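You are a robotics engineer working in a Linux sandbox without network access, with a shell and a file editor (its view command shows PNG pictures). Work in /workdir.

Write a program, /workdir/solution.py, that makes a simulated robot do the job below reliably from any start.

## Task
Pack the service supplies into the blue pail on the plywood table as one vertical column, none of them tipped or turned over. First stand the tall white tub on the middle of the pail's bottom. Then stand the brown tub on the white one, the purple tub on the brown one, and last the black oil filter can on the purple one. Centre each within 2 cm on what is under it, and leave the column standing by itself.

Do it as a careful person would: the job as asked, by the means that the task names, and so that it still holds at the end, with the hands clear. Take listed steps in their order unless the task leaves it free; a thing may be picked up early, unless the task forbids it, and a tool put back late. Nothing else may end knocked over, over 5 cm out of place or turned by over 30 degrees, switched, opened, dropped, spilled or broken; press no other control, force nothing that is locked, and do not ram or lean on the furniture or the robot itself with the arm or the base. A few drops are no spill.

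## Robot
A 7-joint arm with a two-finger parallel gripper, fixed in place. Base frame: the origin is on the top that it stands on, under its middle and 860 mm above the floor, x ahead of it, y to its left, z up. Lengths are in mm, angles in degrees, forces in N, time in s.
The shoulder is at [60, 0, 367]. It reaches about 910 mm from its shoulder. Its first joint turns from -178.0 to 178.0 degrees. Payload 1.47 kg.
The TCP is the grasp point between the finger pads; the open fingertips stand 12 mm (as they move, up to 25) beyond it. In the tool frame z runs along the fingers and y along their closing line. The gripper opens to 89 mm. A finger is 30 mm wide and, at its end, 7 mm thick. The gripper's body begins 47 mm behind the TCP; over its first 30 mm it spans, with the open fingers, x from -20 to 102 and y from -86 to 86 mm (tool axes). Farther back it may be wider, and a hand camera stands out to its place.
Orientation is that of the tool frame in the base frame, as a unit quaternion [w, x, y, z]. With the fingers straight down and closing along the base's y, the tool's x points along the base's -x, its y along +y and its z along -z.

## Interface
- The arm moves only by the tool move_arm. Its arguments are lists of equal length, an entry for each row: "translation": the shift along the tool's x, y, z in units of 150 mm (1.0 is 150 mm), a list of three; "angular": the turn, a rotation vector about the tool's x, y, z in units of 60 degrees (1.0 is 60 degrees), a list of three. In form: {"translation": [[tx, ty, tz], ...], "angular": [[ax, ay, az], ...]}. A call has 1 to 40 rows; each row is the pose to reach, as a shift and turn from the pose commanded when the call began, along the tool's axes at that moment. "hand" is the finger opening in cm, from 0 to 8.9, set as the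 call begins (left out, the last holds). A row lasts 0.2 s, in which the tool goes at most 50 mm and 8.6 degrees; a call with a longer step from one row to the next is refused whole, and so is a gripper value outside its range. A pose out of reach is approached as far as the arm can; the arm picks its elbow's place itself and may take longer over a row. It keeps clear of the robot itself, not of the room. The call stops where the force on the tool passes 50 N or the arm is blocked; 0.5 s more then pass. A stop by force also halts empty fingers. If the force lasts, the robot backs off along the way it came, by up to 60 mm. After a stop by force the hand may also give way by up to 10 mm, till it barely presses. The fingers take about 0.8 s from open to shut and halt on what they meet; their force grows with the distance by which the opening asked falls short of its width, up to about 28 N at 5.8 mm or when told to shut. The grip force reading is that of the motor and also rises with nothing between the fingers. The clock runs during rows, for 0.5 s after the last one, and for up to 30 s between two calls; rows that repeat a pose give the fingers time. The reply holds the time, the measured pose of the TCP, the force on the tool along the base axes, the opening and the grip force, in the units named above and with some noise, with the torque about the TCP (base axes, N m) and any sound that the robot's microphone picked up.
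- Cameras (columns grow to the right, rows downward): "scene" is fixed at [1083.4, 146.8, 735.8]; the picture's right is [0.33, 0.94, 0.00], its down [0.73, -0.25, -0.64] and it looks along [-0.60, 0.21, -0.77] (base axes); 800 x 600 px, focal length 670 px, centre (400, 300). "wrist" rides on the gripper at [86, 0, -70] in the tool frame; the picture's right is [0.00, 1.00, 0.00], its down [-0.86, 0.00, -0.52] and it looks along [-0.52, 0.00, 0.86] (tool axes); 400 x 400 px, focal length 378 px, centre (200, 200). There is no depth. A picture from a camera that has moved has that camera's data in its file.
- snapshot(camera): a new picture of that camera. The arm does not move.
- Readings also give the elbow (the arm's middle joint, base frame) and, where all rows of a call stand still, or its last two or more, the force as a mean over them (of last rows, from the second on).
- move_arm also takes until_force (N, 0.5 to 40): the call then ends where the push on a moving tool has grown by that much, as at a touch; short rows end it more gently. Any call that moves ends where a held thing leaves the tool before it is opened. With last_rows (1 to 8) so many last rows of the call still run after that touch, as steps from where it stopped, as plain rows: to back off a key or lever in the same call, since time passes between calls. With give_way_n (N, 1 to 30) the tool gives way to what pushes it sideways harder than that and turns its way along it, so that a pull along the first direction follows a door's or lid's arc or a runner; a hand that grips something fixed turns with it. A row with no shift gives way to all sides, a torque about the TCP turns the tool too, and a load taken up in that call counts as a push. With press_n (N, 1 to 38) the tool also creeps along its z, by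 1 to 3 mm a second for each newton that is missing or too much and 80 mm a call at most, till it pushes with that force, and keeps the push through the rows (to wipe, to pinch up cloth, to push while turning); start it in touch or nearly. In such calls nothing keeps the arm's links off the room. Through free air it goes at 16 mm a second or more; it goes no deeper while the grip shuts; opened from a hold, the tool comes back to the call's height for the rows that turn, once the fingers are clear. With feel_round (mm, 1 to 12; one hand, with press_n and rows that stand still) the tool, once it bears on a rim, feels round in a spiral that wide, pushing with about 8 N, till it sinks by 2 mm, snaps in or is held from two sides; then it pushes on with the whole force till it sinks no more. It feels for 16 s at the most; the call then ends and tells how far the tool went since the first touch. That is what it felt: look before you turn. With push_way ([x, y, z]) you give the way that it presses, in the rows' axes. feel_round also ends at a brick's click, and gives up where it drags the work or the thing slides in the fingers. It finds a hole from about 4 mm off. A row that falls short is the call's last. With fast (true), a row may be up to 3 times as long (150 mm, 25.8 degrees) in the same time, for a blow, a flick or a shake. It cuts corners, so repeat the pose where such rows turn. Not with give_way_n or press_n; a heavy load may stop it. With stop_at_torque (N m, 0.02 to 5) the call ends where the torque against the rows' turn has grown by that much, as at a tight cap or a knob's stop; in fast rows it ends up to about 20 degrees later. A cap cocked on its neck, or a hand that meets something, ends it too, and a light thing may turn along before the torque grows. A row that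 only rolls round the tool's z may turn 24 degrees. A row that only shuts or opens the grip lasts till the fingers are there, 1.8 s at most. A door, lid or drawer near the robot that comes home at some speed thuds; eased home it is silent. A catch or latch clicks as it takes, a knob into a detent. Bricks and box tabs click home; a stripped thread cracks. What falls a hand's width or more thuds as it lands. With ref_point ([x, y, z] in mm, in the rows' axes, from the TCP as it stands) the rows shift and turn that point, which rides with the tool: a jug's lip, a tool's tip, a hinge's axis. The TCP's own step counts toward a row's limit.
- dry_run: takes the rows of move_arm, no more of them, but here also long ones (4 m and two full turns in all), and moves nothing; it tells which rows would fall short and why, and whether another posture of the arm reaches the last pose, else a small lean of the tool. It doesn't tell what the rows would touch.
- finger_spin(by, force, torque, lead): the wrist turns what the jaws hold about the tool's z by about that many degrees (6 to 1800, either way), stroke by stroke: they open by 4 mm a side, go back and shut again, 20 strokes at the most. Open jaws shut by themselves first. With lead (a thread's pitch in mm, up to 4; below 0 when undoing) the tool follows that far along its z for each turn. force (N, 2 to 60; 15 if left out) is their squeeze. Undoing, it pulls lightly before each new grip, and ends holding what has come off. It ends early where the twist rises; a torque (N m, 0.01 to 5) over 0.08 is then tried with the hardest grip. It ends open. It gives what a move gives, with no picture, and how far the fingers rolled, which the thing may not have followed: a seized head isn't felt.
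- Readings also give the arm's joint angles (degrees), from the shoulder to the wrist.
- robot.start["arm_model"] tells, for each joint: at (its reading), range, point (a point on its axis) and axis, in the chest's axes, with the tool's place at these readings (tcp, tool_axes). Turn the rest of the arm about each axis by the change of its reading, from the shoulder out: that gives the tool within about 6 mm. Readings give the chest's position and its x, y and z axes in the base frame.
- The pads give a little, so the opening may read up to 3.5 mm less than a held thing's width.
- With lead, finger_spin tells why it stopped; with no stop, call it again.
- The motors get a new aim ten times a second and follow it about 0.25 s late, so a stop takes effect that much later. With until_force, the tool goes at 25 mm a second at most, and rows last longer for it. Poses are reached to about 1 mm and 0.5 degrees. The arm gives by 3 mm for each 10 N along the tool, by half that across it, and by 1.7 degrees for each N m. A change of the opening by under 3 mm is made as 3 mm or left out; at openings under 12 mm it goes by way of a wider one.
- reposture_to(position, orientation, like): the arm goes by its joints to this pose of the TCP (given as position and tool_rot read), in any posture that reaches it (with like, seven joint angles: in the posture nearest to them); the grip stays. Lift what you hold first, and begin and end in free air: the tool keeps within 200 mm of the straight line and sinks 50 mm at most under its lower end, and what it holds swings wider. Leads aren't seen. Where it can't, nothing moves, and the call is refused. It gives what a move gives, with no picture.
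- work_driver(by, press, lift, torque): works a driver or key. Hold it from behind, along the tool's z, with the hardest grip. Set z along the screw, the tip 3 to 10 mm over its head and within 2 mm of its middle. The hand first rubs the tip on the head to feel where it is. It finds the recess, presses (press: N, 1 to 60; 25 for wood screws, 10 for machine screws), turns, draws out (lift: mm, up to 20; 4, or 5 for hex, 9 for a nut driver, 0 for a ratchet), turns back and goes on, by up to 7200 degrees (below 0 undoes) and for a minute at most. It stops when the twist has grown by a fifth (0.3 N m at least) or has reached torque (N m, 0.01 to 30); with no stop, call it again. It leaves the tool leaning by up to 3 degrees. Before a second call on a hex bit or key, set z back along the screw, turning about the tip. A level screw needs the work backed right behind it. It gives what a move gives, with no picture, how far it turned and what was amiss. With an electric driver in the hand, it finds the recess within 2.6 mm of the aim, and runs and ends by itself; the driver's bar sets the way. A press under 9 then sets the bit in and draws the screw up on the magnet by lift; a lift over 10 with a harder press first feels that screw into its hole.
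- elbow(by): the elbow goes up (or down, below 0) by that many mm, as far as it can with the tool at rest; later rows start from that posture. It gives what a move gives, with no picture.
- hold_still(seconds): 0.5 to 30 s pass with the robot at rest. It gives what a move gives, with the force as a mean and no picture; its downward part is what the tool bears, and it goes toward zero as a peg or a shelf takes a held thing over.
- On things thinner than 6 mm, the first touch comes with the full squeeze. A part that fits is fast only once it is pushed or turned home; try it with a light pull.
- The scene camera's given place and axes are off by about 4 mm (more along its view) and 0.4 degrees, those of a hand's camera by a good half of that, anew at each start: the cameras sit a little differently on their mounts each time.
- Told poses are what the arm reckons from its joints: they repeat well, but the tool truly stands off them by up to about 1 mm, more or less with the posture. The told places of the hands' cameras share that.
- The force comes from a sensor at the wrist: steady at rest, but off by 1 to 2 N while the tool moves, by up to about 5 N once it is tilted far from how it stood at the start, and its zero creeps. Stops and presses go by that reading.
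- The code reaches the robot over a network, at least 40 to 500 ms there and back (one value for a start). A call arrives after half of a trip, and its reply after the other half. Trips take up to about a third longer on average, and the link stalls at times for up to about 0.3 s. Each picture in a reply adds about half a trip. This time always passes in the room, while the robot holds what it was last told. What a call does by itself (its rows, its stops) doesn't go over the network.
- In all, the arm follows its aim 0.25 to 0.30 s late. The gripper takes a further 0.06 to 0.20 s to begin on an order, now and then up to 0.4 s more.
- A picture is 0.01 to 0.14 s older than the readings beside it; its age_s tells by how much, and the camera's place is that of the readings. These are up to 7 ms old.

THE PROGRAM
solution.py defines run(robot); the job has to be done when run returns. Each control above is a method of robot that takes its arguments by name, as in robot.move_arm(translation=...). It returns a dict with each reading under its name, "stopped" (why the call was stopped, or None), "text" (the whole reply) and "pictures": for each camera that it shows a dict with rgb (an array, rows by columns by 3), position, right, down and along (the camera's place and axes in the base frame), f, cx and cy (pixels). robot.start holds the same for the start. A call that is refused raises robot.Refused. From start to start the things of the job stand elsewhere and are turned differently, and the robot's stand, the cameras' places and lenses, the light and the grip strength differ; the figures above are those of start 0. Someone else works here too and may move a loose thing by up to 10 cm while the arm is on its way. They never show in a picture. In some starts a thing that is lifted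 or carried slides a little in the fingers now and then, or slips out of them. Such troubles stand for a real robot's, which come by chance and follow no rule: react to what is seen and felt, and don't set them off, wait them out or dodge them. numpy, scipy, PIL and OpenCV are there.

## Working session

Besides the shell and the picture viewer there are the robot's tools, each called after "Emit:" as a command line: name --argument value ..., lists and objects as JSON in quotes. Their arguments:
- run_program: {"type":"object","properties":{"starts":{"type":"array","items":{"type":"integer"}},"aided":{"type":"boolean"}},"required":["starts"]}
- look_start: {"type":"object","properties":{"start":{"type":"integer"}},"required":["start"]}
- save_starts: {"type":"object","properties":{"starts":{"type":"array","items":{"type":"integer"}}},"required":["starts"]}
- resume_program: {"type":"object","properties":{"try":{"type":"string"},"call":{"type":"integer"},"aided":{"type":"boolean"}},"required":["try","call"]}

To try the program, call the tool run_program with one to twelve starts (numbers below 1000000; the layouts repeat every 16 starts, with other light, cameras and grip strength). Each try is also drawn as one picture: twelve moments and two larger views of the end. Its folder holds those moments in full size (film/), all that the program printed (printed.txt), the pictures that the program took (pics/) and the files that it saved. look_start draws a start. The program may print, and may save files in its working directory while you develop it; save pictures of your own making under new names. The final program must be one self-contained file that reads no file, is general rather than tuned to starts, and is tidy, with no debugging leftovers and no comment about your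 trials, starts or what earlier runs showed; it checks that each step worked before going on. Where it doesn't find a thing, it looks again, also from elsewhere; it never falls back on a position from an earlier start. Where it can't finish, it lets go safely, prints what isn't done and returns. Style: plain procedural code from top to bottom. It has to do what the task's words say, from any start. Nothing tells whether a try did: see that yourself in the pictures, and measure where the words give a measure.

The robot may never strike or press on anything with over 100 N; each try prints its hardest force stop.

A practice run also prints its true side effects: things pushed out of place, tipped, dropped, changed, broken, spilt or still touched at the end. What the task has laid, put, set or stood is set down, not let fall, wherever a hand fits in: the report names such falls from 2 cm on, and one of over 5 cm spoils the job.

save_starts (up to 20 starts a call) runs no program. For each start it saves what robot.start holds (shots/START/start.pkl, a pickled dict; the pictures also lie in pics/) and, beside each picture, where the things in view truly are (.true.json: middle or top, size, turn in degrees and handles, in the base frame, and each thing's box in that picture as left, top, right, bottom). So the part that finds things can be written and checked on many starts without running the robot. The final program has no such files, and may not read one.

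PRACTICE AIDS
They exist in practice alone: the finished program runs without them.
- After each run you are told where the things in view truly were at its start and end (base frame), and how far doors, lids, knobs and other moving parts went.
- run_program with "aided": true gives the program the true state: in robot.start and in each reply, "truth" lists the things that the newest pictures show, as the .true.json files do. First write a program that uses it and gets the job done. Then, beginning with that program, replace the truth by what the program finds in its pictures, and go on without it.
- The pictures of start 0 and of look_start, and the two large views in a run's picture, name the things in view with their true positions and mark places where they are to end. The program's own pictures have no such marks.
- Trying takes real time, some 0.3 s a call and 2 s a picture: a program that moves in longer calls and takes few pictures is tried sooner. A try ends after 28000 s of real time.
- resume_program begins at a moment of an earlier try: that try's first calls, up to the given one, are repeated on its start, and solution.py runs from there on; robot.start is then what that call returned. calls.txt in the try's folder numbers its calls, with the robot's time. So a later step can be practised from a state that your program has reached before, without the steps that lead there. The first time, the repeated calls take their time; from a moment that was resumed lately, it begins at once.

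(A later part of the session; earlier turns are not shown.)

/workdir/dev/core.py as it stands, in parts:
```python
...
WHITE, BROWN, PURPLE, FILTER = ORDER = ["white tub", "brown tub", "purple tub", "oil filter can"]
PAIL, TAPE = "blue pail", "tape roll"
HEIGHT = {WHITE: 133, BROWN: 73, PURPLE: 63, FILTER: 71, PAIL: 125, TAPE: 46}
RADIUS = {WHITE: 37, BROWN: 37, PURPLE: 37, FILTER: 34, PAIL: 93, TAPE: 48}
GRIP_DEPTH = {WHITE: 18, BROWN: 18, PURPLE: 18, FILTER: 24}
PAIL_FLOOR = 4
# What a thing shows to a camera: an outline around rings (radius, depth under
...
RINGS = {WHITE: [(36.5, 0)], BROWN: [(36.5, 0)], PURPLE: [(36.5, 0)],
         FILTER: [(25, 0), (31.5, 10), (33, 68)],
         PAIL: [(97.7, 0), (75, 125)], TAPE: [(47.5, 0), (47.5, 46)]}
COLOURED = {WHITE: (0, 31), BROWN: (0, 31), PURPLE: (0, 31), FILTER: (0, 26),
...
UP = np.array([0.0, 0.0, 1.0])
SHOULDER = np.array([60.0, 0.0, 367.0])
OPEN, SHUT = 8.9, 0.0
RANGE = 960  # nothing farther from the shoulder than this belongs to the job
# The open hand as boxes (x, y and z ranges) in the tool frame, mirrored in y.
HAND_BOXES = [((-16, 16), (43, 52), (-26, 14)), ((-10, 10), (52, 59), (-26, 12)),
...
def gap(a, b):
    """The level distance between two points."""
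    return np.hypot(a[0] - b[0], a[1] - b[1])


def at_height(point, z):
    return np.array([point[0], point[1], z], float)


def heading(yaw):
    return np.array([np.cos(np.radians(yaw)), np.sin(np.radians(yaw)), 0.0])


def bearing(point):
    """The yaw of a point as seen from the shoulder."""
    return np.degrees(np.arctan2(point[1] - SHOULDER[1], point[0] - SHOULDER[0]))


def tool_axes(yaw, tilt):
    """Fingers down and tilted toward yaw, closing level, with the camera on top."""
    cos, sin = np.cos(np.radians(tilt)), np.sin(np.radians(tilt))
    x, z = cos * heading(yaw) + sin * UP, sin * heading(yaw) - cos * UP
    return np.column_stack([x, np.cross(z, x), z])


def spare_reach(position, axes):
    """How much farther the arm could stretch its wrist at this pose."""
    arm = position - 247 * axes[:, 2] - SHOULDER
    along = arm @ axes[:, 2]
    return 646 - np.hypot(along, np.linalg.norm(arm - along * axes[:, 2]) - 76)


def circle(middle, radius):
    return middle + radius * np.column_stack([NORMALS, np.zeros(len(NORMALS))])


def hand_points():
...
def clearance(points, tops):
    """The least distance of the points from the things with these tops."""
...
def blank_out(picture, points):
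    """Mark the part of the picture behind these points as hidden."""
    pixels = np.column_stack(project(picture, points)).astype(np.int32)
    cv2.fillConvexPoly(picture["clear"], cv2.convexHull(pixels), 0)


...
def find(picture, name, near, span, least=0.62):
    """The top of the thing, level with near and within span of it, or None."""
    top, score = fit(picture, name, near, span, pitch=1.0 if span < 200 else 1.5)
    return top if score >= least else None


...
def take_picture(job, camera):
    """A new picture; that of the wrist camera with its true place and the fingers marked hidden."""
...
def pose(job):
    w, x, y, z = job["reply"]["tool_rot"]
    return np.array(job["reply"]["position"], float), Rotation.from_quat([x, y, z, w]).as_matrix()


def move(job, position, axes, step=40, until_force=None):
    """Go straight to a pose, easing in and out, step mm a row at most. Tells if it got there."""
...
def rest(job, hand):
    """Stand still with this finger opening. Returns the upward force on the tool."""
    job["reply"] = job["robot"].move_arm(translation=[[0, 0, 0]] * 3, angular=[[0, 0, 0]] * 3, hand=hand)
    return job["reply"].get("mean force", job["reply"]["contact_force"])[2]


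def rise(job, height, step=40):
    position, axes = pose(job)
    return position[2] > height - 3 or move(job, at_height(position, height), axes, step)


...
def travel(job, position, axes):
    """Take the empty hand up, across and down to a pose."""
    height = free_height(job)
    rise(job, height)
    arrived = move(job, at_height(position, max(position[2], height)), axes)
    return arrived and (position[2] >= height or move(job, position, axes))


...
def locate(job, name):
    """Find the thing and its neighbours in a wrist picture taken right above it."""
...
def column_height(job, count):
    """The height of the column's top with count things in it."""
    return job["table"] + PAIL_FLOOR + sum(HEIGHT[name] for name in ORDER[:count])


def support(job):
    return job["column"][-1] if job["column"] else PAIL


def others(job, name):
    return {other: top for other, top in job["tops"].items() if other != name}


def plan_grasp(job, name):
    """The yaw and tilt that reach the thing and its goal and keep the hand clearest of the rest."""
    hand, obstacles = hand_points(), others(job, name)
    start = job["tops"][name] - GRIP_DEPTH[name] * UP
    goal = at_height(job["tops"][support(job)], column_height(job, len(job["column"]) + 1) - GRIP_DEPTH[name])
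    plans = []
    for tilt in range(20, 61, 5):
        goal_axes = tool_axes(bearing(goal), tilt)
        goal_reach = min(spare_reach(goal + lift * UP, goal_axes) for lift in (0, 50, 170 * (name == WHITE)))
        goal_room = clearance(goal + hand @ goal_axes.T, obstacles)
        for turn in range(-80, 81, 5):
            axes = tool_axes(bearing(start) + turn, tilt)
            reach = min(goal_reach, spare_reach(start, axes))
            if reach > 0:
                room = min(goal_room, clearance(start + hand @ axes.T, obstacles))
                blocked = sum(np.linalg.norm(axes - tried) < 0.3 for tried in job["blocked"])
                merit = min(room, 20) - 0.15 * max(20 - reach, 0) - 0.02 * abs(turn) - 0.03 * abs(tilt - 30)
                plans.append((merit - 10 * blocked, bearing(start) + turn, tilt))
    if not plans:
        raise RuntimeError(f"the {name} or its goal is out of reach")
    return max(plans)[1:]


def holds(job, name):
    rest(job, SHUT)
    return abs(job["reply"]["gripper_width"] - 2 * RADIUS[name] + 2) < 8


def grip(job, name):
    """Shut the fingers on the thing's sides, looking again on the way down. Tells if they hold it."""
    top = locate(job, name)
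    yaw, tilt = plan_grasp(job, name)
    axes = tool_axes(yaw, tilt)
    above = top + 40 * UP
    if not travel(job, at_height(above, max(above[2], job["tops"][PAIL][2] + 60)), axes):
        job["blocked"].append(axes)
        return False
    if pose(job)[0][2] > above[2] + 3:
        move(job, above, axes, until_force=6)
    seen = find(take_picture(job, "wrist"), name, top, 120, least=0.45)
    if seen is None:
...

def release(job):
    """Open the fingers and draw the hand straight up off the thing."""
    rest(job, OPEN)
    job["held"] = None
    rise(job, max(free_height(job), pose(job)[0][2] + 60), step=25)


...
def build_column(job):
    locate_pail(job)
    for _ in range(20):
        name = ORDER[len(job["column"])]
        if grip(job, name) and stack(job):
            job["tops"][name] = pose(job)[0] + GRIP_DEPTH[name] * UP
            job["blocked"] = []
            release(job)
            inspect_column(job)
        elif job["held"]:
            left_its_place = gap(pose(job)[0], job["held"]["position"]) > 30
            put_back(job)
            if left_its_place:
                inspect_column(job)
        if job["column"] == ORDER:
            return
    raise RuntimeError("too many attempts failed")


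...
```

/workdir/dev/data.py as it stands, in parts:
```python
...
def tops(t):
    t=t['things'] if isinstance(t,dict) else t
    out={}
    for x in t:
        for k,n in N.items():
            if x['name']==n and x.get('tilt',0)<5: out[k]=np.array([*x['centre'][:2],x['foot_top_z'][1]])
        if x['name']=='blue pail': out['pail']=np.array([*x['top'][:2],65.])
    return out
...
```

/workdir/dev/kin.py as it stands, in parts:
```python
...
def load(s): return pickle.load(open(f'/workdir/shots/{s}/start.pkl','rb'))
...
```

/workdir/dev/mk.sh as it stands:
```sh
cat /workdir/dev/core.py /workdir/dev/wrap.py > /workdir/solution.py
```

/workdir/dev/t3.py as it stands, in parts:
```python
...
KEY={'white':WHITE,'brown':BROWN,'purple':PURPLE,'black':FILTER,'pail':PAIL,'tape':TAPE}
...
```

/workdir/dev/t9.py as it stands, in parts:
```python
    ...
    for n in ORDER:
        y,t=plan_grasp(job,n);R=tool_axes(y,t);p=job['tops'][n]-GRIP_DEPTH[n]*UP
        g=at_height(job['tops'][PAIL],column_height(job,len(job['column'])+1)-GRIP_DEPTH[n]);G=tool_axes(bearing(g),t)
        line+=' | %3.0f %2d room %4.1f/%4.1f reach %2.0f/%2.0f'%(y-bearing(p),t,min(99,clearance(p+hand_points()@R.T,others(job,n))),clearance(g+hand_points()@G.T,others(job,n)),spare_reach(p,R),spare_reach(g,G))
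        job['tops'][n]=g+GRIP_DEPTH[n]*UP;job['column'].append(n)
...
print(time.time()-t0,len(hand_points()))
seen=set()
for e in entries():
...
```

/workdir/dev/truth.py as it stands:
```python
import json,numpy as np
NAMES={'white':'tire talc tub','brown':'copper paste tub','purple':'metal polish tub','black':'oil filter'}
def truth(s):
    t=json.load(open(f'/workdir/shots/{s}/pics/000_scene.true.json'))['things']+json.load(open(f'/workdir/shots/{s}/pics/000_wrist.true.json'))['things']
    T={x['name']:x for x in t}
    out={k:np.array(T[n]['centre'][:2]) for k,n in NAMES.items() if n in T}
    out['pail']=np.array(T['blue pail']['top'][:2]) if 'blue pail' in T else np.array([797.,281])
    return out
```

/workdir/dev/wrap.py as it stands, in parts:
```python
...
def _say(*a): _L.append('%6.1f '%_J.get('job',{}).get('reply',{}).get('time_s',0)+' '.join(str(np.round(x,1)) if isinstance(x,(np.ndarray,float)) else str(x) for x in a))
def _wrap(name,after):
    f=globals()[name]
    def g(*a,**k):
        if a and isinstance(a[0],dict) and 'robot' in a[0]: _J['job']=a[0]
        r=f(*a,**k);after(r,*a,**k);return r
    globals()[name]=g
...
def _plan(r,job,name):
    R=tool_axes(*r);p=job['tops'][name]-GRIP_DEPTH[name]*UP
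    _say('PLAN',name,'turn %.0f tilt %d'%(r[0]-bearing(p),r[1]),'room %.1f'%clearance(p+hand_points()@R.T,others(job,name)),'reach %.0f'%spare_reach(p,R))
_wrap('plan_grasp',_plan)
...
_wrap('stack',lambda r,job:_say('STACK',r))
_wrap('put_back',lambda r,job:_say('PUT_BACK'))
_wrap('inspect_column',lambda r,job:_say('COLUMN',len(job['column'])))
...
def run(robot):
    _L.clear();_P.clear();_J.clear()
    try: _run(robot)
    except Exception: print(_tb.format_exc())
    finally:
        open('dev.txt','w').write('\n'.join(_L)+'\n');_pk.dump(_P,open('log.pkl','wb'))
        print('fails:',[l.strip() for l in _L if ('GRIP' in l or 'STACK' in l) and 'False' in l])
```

View /workdir/runs/006_start15/film.png

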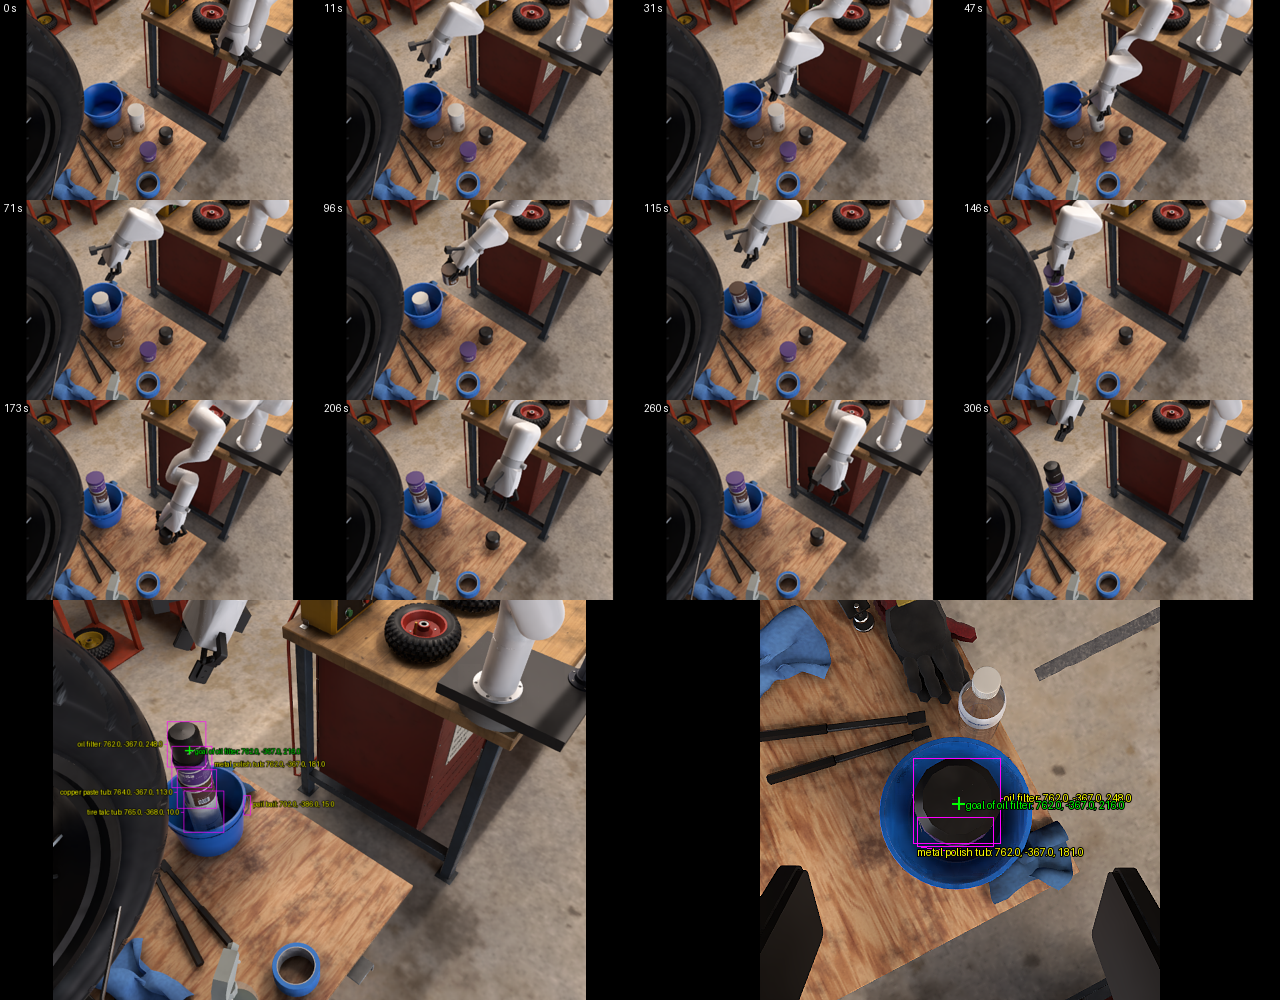

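```bash
cd /workdir; cat > dev/sheet.py <<'E'
import pickle,sys,numpy as np,cv2
T=[]
for a in sys.argv[1:]:
    d,ids=a.split(':');log=pickle.load(open(d+'/log.pkl','rb'))
    ids=range(len(log)) if ids=='all' else [int(i) for i in ids.split(',')]
    for i in ids:
        e=log[i];im=cv2.resize(e['pic']['rgb'],(300,300),interpolation=cv2.INTER_AREA);cv2.putText(im,d.split('start')[-1]+':'+e['tag'],(4,16),0,.6,(0,255,0),2);T.append(im)
n=min(6,len(T))
while len(T)%n: T.append(T[0]*0)
cv2.imwrite('/tmp/g.png',np.vstack([np.hstack(T[i:i+n]) for i in range(0,len(T),n)])[...,::-1])
E
for s in 15 13 14 4 11; do echo $s; grep -B3 "STACK True" runs/006_start$s/dev.txt | grep -E "move|rest" | cut -c1-75; done; grep -n "PIC\|STACK\|GRIP" runs/006_start15/dev.txt | awk '{printf "%s %s; ",$3,$4}'; python3 dev/sheet.py runs/006_start15:11,12,13,16,17,18,21,22,23,26,27,28
```

```text
15
  58.2 rest 0.0 -3.93 w 71.4 25.4 None 
  65.0 move [ 761.8 -365.8   73.3] err [-0.3  0.1 15. ] reach 20 uf 5 False
  66.4 rest 0.0 -2.37 w 71.4 26.2 None 
 108.0 rest 0.0 -2.12 w 71.1 25.6 None 
 109.4 move [ 762.6 -366.7  122.3] err [ 0.8 -0.3 11.5] reach 73 uf 3.5 Fal
 110.6 rest 0.0 -0.16 w 71.1 25.7 None 
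 150.1 rest 0.0 -2.06 w 71.4 25.7 None 
 152.3 move [ 763.4 -367.4  185.3] err [ 0.3 -0.2 12.6] reach 26 uf 3.5 Fal
 153.6 rest 0.0 -1.07 w 71.4 25.7 None 
 298.3 rest 0.0 -1.94 w 64.2 26.4 None 
 299.8 move [ 762.  -366.7  250.3] err [ 0.4  0.  11.4] reach 40 uf 3.5 Fal
 301.0 rest 0.0 0.28 w 64.2 26.0 None 
13
  79.2 rest 0.0 -3.63 w 73.5 27.7 None 
  81.8 move [798.  281.   48.1] err [-0.7  0.7 12.1] reach 17 uf 3.5 False 
  83.3 rest 0.0 -2.17 w 73.5 27.1 None 
 133.5 rest 0.0 -1.51 w 73.2 28.0 None 
 135.3 move [796.6 280.8 121.1] err [ 0.6  0.2 12.2] reach 43 uf 3.5 False 
 136.7 rest 0.0 -0.84 w 73.2 27.6 None 
 214.1 rest 0.0 -1.40 w 71.6 27.3 None 
 216.2 move [795.3 280.5 184.1] err [ 0.6  0.5 45.7] reach 48 uf 3.5 False 
 217.7 rest 0.0 0.61 w 71.6 27.4 None 
 265.3 rest 0.0 -1.60 w 66.3 27.3 None 
 268.0 move [793.7 279.8 249.1] err [ 0.4  0.3 12.6] reach 47 uf 3.5 False 
 269.5 rest 0.0 -0.55 w 66.3 28.0 None 
14
  51.5 rest 0.0 -3.99 w 71.2 28.0 None 
  53.5 move [798.5 280.8  48.5] err [ 0.2 -0.1 18.4] reach 16 uf 3.5 False 
  54.8 rest 0.0 -2.90 w 71.2 27.7 None 
  96.8 rest 0.0 -3.00 w 72.4 27.7 None 
  99.4 move [798.7 281.3 121.5] err [ 0.   0.5 11.5] reach 77 uf 3.5 False 
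 100.7 rest 0.0 -0.57 w 72.4 27.8 None 
 158.5 rest 0.0 -1.98 w 73.2 28.0 None 
 161.1 move [798.6 282.4 184.5] err [ 0.8  0.1 11.7] reach 28 uf 3.5 False 
 162.4 rest 0.0 -0.19 w 73.2 27.4 None 
 202.9 rest 0.0 -2.17 w 63.6 24.4 None 
 204.9 move [797.4 281.7 273.5] err [ 0.4 -0.   2.7] reach 40 uf 5 True   w
 206.2 rest 0.0 2.39 w 63.2 23.5 None 
4
  47.1 rest 0.0 -3.46 w 73.0 27.4 None 
  49.7 move [797.6 281.6  51.2] err [ 0.2  0.3 12.5] reach 17 uf 3.5 False 
  50.9 rest 0.0 -1.99 w 73.0 27.5 None 
  91.0 rest 0.0 -2.02 w 71.0 27.9 None 
  93.5 move [794.6 280.5 124.2] err [ 0.6 -0.1 11.6] reach 81 uf 3.5 False 
  94.7 rest 0.0 -0.19 w 71.0 28.1 None 
 163.9 rest 0.0 -1.17 w 73.6 27.3 None 
 165.4 move [795.4 280.1 187.2] err [ 0.2  0.1 12.2] reach 48 uf 3.5 False 
 166.6 rest 0.0 0.39 w 73.6 28.0 None 
 209.7 rest 0.0 -1.89 w 66.6 27.5 None 
 212.2 move [793.1 279.8 252.2] err [ 0.5  0.7 12. ] reach 48 uf 3.5 False 
 213.4 rest 0.0 -0.63 w 66.6 27.8 None 
11
  55.8 rest 0.0 -3.31 w 73.2 21.6 None 
  58.5 move [364.8 762.1  49.3] err [ 0.4  0.8 12.1] reach -1 uf 3.5 False 
  59.8 rest 0.0 -2.03 w 73.2 21.1 None 
 101.9 rest 0.0 -1.11 w 73.2 21.9 None 
 103.5 move [363.1 760.4 122.3] err [ 0.2  0.5 11.6] reach 35 uf 3.5 False 
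 104.8 rest 0.0 0.92 w 73.2 21.8 None 
 147.8 rest 0.0 -1.43 w 73.5 22.0 None 
 150.3 move [363.1 760.2 185.3] err [ 0.5  0.1 12.4] reach 17 uf 3.5 False 
 151.6 rest 0.0 0.60 w 73.5 21.6 None 
 195.9 rest 0.0 -1.32 w 66.3 22.0 None 
 198.5 move [362.3 757.8 250.3] err [ 0.5  0.5 11.7] reach 33 uf 3.5 False 
 199.8 rest 0.0 0.68 w 66.3 21.6 None 
PIC 0; PIC 1; PIC 2; PIC 3; PIC 4; PIC 5; PIC 6; PIC 7; PIC 8; GRIP white; STACK False; PIC 9; PIC 10; PIC 11; GRIP white; PIC 12; STACK True; PIC 13; PIC 14; PIC 15; PIC 16; GRIP brown; PIC 17; STACK True; PIC 18; PIC 19; PIC 20; PIC 21; GRIP purple; PIC 22; STACK True; PIC 23; PIC 24; PIC 25; PIC 26; GRIP oil; STACK False; PIC 27; PIC 28; PIC 29; PIC 30; GRIP oil; STACK False; PIC 31; PIC 32; PIC 33; GRIP oil; STACK False; PIC 34; PIC 35; PIC 36; GRIP oil; STACK False; PIC 37; PIC 38; PIC 39; GRIP oil; PIC 40; STACK True; PIC 41; 
```

View /tmp/g.png

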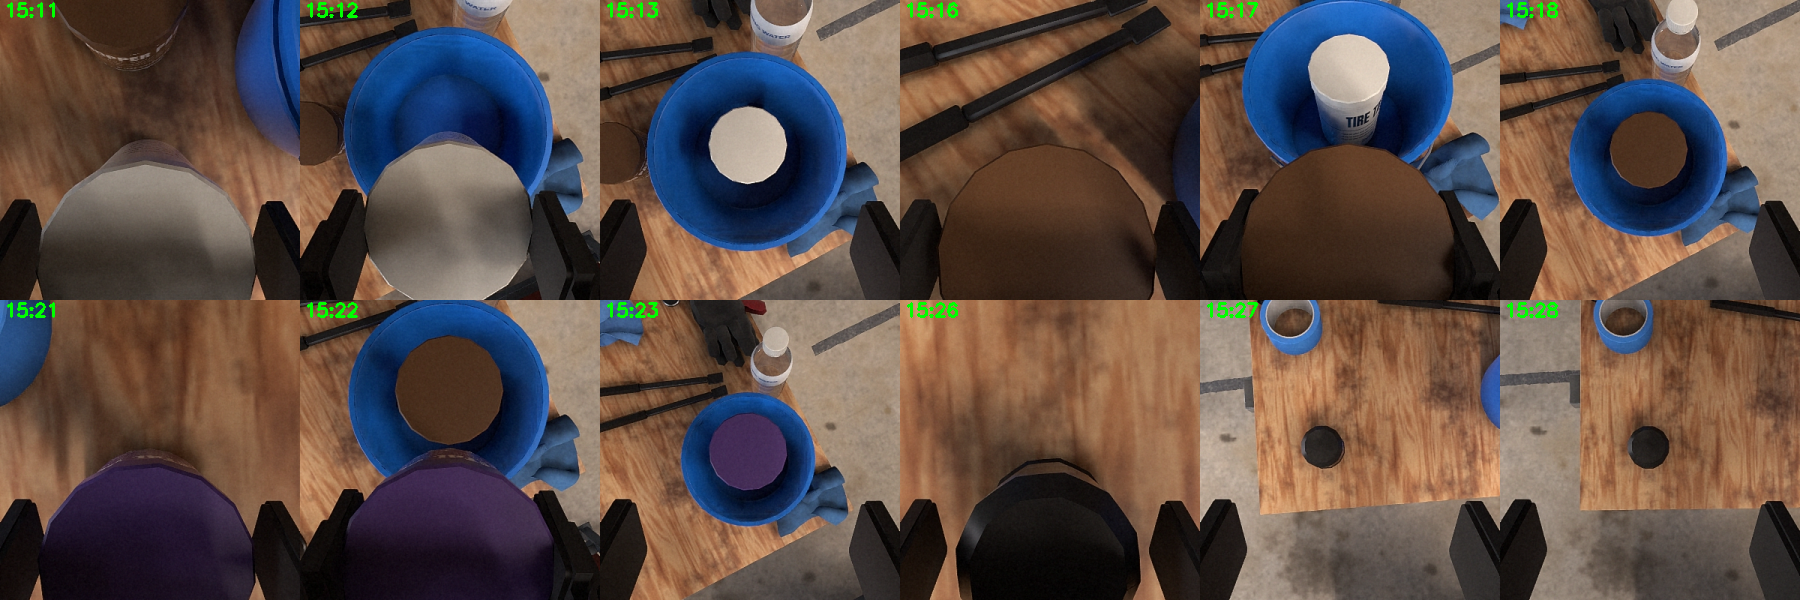

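```bash
cd /workdir/dev; python3 - <<'E'
s=open('core.py').read()
def rep(a,b,n=1):
    global s
    assert s.count(a)>=1,a
    s=s.replace(a,b)
rep('GRIP_DEPTH = {WHITE: 18, BROWN: 18, PURPLE: 18, FILTER: 24}\n','')
rep('PAIL: [(97.7, 0)','PAIL: [(98.3, 0)')
rep('OPEN, SHUT = 8.9, 0.0\n','OPEN, SHUT = 8.9, 0.0\nSLIDE = 58  # a thing that is still in the fingers has slid down by less than this\n')
a=s.index('def plan_grasp');b=s.index('def release')
s=s[:a]+'''def plan_grasp(job, name):
    """A deep grasp that reaches the thing and its goal and keeps the hand clear of the rest.

    Returns the tool's yaw and tilt, and the depth of the TCP under the thing's top.
    """
    hand, obstacles, top = hand_points(), others(job, name), job["tops"][name]
    goal = at_height(job["tops"][support(job)], column_height(job, len(job["column"]) + 1))
    plans = []
    for tilt in range(20, 61, 5):
        cos, sin = np.cos(np.radians(tilt)), np.sin(np.radians(tilt))
        deepest = min((41 - radius * sin) / cos + depth for radius, depth in RINGS[name])
        goal_axes = tool_axes(bearing(goal), tilt)
        for depth in (deepest, deepest - 5, deepest - 10):
            lifts = (0, SLIDE + HEIGHT[PAIL] * (name == WHITE))
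            goal_reach = min(spare_reach(goal + (lift - depth) * UP, goal_axes) for lift in lifts)
            goal_room = clearance(goal - depth * UP + hand @ goal_axes.T, obstacles)
            for turn in range(-80, 81, 5):
                axes = tool_axes(bearing(top) + turn, tilt)
                reach = min(goal_reach, spare_reach(top - depth * UP, axes))
                if reach > 0:
                    room = min(goal_room, clearance(top - depth * UP + hand @ axes.T, obstacles))
                    blocked = sum(np.linalg.norm(axes - tried) < 0.3 for tried in job["blocked"])
                    cost = (30 * np.exp(-room / 5) + 10 * np.exp(-reach / 6) + 20 * blocked
                            - 0.35 * depth + 0.02 * abs(turn) + 0.05 * abs(tilt - 32))
                    plans.append((cost, bearing(top) + turn, tilt, depth))
    if not plans:
        raise RuntimeError(f"the {name} or its goal is out of reach")
    return min(plans)[1:]


def holds(job):
    """Whether the fingers stand as far apart as the thing that they took is wide."""
    rest(job, SHUT)
    return abs(job["reply"]["gripper_width"] - (2 * RADIUS[job["held"]["name"]] - 2)) < 8


def grip(job, name):
    """Shut the fingers on the thing's sides, looking again on the way down. Tells if they hold it."""
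    top = locate(job, name)
    yaw, tilt, depth = plan_grasp(job, name)
    axes, above = tool_axes(yaw, tilt), top + 40 * UP
    hover = at_height(top, max(above[2], job["table"] + HEIGHT[WHITE] + 60))
    if travel(job, hover, axes) and move(job, above, axes, until_force=6):
        seen = find(take_picture(job, "wrist"), name, top, 120, least=0.45)
        if seen is not None:
            job["tops"][name] = seen
        if seen is None or gap(seen, top) > 8:
            return False
        grasp = seen - depth * UP
        if move(job, seen + 35 * UP, axes, until_force=6) and move(job, grasp, axes, until_force=5):
            job["held"] = {"name": name, "position": grasp, "axes": axes, "tilt": tilt, "depth": depth}
            return holds(job)
    job["blocked"].append(axes)
    return False


def carry_height(job):
    """The height of the TCP at which the held thing passes over everything, even if it slides."""
    name = job["held"]["name"]
    return max(top[2] for top in others(job, name).values()) + SLIDE + HEIGHT[name] - job["held"]["depth"]


def set_down(job, position, axes):
    """Lower the held thing till it stands. Tells if that was at about this position of the TCP."""
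    hanging = rest(job, SHUT)
    move(job, position + 12 * UP, axes, until_force=4)
    for _ in range(4):
        borne = rest(job, SHUT) - hanging
        if job["reply"]["gripper_width"] < 30:
            return False
        if borne > 0.8:
            return pose(job)[0][2] < position[2] + SLIDE
        move(job, position - 12 * UP, axes, step=3, until_force=3.5)
    return False


def stack(job):
    """Stand the held thing on the middle of its support. Tells if it stands there."""
    name, depth, under = job["held"]["name"], job["held"]["depth"], support(job)
    if not (rise(job, carry_height(job), step=25) and holds(job)):
        return False
    for _ in range(3):
        # Stop short, where the camera sees the support past the held thing.
        top = job["tops"][under]
        axes = tool_axes(bearing(top), job["held"]["tilt"])
        over, outward = at_height(top, carry_height(job)), heading(bearing(top))
        lens, sight = axes @ job["lens"], axes @ Rotation.from_euler("y", 23, degrees=True).apply(job["gaze"])
        short = (lens + sight * (top[2] - over[2] - lens[2]) / sight[2]) @ outward - RADIUS[under]
        if not (move(job, over - short * outward, axes, step=25) and holds(job)):
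            return False
        picture = take_picture(job, "wrist")
        blank_out(picture, circle(pose(job)[0] + depth * UP, RADIUS[name] + 3))
        seen = find(picture, under, top, 130, least=0.45)
        if seen is None:
            return False
        job["tops"][under] = seen
        if gap(seen, top) < 15:
            goal = at_height(seen, column_height(job, len(job["column"]) + 1) - depth)
            return move(job, at_height(goal, over[2]), axes, step=20) and set_down(job, goal, axes)
    return False


'''+s[b:]
rep('job["tops"][name] = pose(job)[0] + GRIP_DEPTH[name] * UP','job["tops"][name] = at_height(pose(job)[0], column_height(job, len(job["column"]) + 1))')
rep('return arrived and (position[2] >= height or move(job, position, axes))','return arrived and (position[2] > height - 3 or move(job, position, axes))')
open('core.py','w').write(s)
s=open('wrap.py').read()
rep("R=tool_axes(*r);p=job['tops'][name]-GRIP_DEPTH[name]*UP","R=tool_axes(*r[:2]);p=job['tops'][name]-r[2]*UP")
rep("'turn %.0f tilt %d'%(r[0]-bearing(p),r[1])","'turn %.0f tilt %d depth %.0f'%(r[0]-bearing(p),r[1],r[2])")
rep("_wrap('put_back'","_wrap('set_down',lambda r,job,p,R:_say('SET',r,job['held']['name'],'slid %.0f'%(pose(job)[0][2]-p[2])))\n_wrap('put_back'")
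rep("print('fails:',[l.strip() for l in _L if ('GRIP' in l or 'STACK' in l) and 'False' in l])","print('fails:',[l.strip() for l in _L if ('GRIP' in l or 'STACK' in l) and 'False' in l],'slid',[l.split()[-1] for l in _L if 'SET' in l])")
open('wrap.py','w').write(s)
s=open('t9.py').read()
s=s[:s.index('seen=set()')]
rep("y,t=plan","y,t,d=plan");rep("GRIP_DEPTH[n]","d");rep("%3.0f %2d room","%3.0f %2d d%2.0f room");rep("(y-bearing(p),t,","(y-bearing(p),t,d,")
open('t9.py','w').write(s)
E
python3 t9.py; sh mk.sh
```

```text
 0 | -10 25 d28 room 14.3/11.8 reach 107/18 |   0 25 d28 room 35.4/26.2 reach 33/28 |   0 25 d28 room 54.7/16.8 reach 39/30 |   0 30 d33 room 99.0/19.1 reach 194/44
 1 |   0 25 d28 room 72.9/11.8 reach 182/18 | -20 25 d28 room 27.5/26.2 reach 40/28 |   0 25 d28 room 35.4/16.8 reach 51/30 |   0 30 d33 room 99.0/19.1 reach 198/44
 2 |   0 25 d28 room 32.9/11.8 reach 150/18 |   0 25 d28 room 25.6/26.2 reach 44/28 |   0 25 d28 room 30.2/16.8 reach 173/30 |   0 30 d33 room 99.0/19.1 reach 146/44
 3 |   0 25 d28 room 29.0/11.8 reach 181/18 | -25 35 d24 room 23.2/28.6 reach 17/55 |   0 25 d28 room 14.9/16.8 reach 44/30 |   0 30 d33 room 99.0/19.1 reach 142/44
 4 |   0 25 d28 room 24.5/11.8 reach 123/18 | -25 50 d20 room 16.7/32.0 reach 17/79 |   0 25 d28 room 38.3/16.8 reach 52/30 |   0 30 d33 room 99.0/19.1 reach 202/44
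 5 |   0 45 d16 room 44.9/10.8 reach 162/12 |   0 40 d23 room 25.6/29.7 reach 12/21 |   0 40 d23 room 36.1/20.1 reach 31/28 |   0 40 d33 room 99.0/18.5 reach 138/28
 6 |   0 25 d28 room 80.0/11.8 reach 180/18 | -25 40 d23 room 14.1/29.7 reach 19/66 |   0 25 d28 room 50.5/16.8 reach 30/30 |   0 30 d33 room 99.0/19.1 reach 142/44
 7 |   0 25 d28 room 79.8/11.8 reach 202/18 |   0 25 d28 room 27.8/26.2 reach 58/28 |   0 25 d28 room 23.1/16.8 reach 33/30 |   0 30 d33 room 99.0/19.1 reach 166/44
 8 |   0 25 d28 room 41.5/11.8 reach 164/18 |   0 35 d24 room 44.7/28.6 reach 17/55 |   0 25 d28 room 38.8/16.8 reach 24/30 |   0 30 d33 room 99.0/19.1 reach 180/44
 9 |  -5 25 d28 room 12.6/11.8 reach 115/18 |   0 25 d28 room 44.1/26.2 reach 33/28 |  25 30 d26 room 15.5/17.8 reach 10/47 |   0 30 d33 room 99.0/19.1 reach 127/44
10 |   0 25 d28 room 34.4/11.8 reach 131/18 |   0 30 d26 room 28.3/27.4 reach 15/43 |   0 25 d28 room 40.5/16.8 reach 35/30 |   0 30 d33 room 99.0/19.1 reach 170/44
11 |   0 40 d23 room 56.6/ 9.9 reach 183/18 | -15 40 d23 room 25.5/29.7 reach 18/34 |   0 35 d24 room 13.7/18.9 reach 15/29 |   0 35 d33 room 99.0/18.9 reach 143/28
12 |   0 25 d28 room 69.2/11.8 reach 191/18 | -45 30 d26 room 18.6/27.4 reach 15/43 |   0 25 d28 room 34.0/16.8 reach 43/30 |   0 30 d33 room 87.0/19.1 reach 65/44
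13 | -30 25 d28 room 15.1/11.8 reach 82/18 |   0 25 d28 room 51.5/26.2 reach 195/28 |   0 25 d28 room 23.6/16.8 reach 32/30 |   0 30 d33 room 99.0/19.1 reach 113/44
14 |   0 25 d28 room 40.7/11.8 reach 189/18 | -50 40 d23 room 13.3/29.7 reach 14/66 |   0 25 d28 room 56.6/16.8 reach 51/30 |   0 30 d33 room 99.0/19.1 reach 186/44
15 |   0 25 d28 room 17.6/11.8 reach 119/15 | -40 55 d 9 room  3.2/42.9 reach  1/81 |   0 25 d28 room 14.9/16.8 reach 42/28 |   0 30 d33 room 99.0/19.1 reach 156/41
0.8520922660827637 2618
```

```bash
cd /workdir/dev; cat > t10.py <<'E'
from t3 import *
from truth import truth
T=truth(15);tops={KEY[k]:np.array([*T[k][:2],-60+HEIGHT[KEY[k]]],float) for k in('brown','purple','black','pail')}
top=tops.pop(BROWN);H=hand_points()
for depth in (20,14,9):
  print('depth',depth)
  for tilt in (35,40,45,50,55,60):
    l='%d '%tilt
    for turn in range(-55,-9,5):
        R=tool_axes(bearing(top)+turn,tilt);p=top-depth*UP;P=p+H@R.T
        l+='| %3.0f %4.1f %4.1f'%(spare_reach(p,R),clearance(P,{PAIL:tops[PAIL]}),min(99,clearance(P,{k:v for k,v in tops.items() if k!=PAIL})))
    print(l)
E
python3 t10.py
```

```text
depth 20
35 | -39 11.2 41.4| -31  8.7 41.4| -23  5.9 42.8| -16  3.5 45.4| -10  1.7 49.2|  -5  0.3 52.6|  -1 -6.6 52.3|   2 -9.5 53.0|   4 -9.4 53.3|   6 -9.4 48.7
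40 | -36 11.1 34.1| -27  8.7 34.3| -18  5.7 36.0| -11  3.3 39.2|  -4  1.5 43.8|   1  0.5 45.6|   5 -3.9 45.6|   8 -8.4 46.8|  10 -9.0 48.7|  12 -9.4 44.8
45 | -34 11.1 26.1| -24  8.6 26.6| -15  5.6 28.8|  -7  3.2 32.6|  -0  1.4 35.0|   5  0.4 35.0|   9 -1.4 35.0|  12 -8.4 35.0|  14 -9.5 35.0|  15 -9.4 37.2
50 | -33 11.3 16.3| -22  8.6 14.8| -12  5.5 14.8|  -4  3.1 14.8|   3  1.4 14.8|   8  0.4 14.8|  12  0.1 14.8|  15 -6.3 14.8|  16 -9.5 14.8|  17 -9.4 20.8
55 | -33 11.6  8.1| -22  8.6 -5.7| -11  5.6 -5.7|  -2  3.2 -5.7|   5  1.4 -5.7|  10  0.4 -5.7|  14  0.1 -5.7|  16 -4.2 -5.7|  17 -9.1 -2.3|  16 -9.5 13.2
60 | -35 12.0 -0.1| -23  8.7 -12.0| -12  5.7 -16.4|  -2  3.3 -18.1|   5  1.5 -20.4|  11  0.5 -21.0|  15  0.1 -19.3|  17 -2.3 -15.4|  16 -9.2 -7.8|  14 -9.5  8.1
depth 14
35 | -38 11.2 45.3| -29  8.7 45.4| -21  5.9 46.6| -15  3.5 49.0|  -9  1.7 52.5|  -4  0.3 57.0|   1 -6.6 56.7|   4 -9.5 57.4|   6 -9.4 56.5|   8 -9.4 52.3
40 | -34 11.1 37.9| -25  8.7 38.0| -16  5.7 39.5|  -9  3.3 42.4|  -3  1.5 46.5|   3  0.5 49.9|   7 -3.9 49.9|  10 -8.4 51.0|  13 -9.0 52.4|  14 -9.4 48.3
45 | -32 11.1 30.3| -22  8.6 30.6| -13  5.6 32.6|  -5  3.2 36.1|   2  1.4 41.0|   7  0.4 41.0|  12 -1.4 41.0|  15 -8.4 41.0|  17 -9.5 41.0|  18 -9.4 42.9
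50 | -31 11.3 21.9| -20  8.6 20.8| -10  5.5 20.8|  -2  3.1 20.8|   5  1.4 20.8|  11  0.4 20.8|  15  0.1 20.8|  17 -6.3 20.8|  19 -9.5 20.8|  19 -9.4 25.4
55 | -31 11.6  8.1| -20  8.6  0.3|  -9  5.6  0.3|  -0  3.2  0.3|   7  1.4  0.3|  13  0.4  0.3|  16  0.1  0.3|  19 -4.2  0.3|  19 -9.1  0.3|  18 -9.5 15.8
60 | -33 12.0  3.3| -20  8.7 -8.8|  -9  5.7 -16.4|   0  3.3 -18.1|   8  1.5 -20.3|  14  0.5 -20.3|  17  0.1 -19.3|  19 -2.3 -15.4|  19 -9.2 -6.0|  17 -9.5 11.3
depth 9
35 | -36 11.2 48.9| -28  8.7 49.0| -20  5.9 50.1| -13  3.5 52.4|  -7  1.7 55.7|  -2  0.3 60.0|   2 -6.0 60.6|   5 -9.5 61.2|   8 -9.4 59.6|  10 -9.4 55.6
40 | -33 11.1 41.2| -23  8.7 41.3| -15  5.7 42.7|  -7  3.3 45.3|  -1  1.5 49.2|   4  0.5 53.7|   9 -3.9 53.7|  12 -8.2 54.7|  14 -9.0 55.4|  16 -9.4 51.5
45 | -31 11.1 33.9| -20  8.6 34.2| -11  5.6 35.9|  -3  3.2 39.1|   4  1.4 43.7|   9  0.4 46.0|  13 -1.4 46.0|  16 -8.4 46.0|  19 -9.5 46.0|  20 -9.4 47.5
50 | -30 11.3 26.0| -19  8.6 25.8|  -9  5.5 25.8|  -0  3.1 25.8|   7  1.4 25.8|  12  0.4 25.8|  17  0.1 25.8|  19 -6.3 25.8|  21 -9.5 25.8|  21 -9.4 29.6
55 | -30 11.6  9.7| -18  8.6  5.3|  -7  5.6  5.3|   2  3.2  5.3|   9  1.4  5.3|  15  0.4  5.3|  18  0.1  5.3|  21 -4.2  5.3|  21 -9.1  5.3|  21 -9.5 16.7
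60 | -31 12.0  3.3| -19  8.7 -8.8|  -7  5.7 -15.3|   2  3.3 -15.3|  10  1.5 -15.3|  16  0.5 -15.3|  19  0.1 -15.3|  21 -2.3 -15.3|  21 -9.2 -2.2|  19 -9.5 11.3
```

```bash
cd /workdir/dev; sed -i 's|cost = (30 \* np.exp(-room / 5) + 10 \* np.exp(-reach / 6)|cost = (20 * np.exp(-room / 5) + 25 * np.exp(-reach / 4)|' core.py; python3 t9.py | sed -n '5,7p;12p;15,16p'; sh mk.sh
```

```text
 4 |   0 25 d28 room 24.5/11.8 reach 123/18 | -25 50 d20 room 16.7/32.0 reach 17/79 |   0 25 d28 room 38.3/16.8 reach 52/30 |   0 30 d33 room 99.0/19.1 reach 202/44
 5 |   0 45 d21 room 44.8/ 8.8 reach 160/11 |   0 40 d23 room 25.6/29.7 reach 12/21 |   0 35 d24 room 41.1/18.9 reach 26/15 |   0 60 d37 room 99.0/14.1 reach 121/60
 6 |   0 25 d28 room 80.0/11.8 reach 180/18 | -25 40 d23 room 14.1/29.7 reach 19/66 |   0 25 d28 room 50.5/16.8 reach 30/30 |   0 30 d33 room 99.0/19.1 reach 142/44
11 |   0 40 d23 room 56.6/ 9.9 reach 183/18 | -15 40 d23 room 25.5/29.7 reach 18/34 |   0 35 d24 room 13.7/18.9 reach 15/29 |   0 35 d33 room 99.0/18.9 reach 143/28
14 |   0 25 d28 room 40.7/11.8 reach 189/18 | -45 35 d24 room 10.0/28.6 reach 17/55 |   0 25 d28 room 56.6/16.8 reach 51/30 |   0 30 d33 room 99.0/19.1 reach 186/44
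15 |   0 25 d28 room 17.6/11.8 reach 119/15 | -25 50 d20 room  0.1/32.0 reach 12/76 |   0 25 d28 room 14.9/16.8 reach 42/28 |   0 30 d33 room 99.0/19.1 reach 156/41
```

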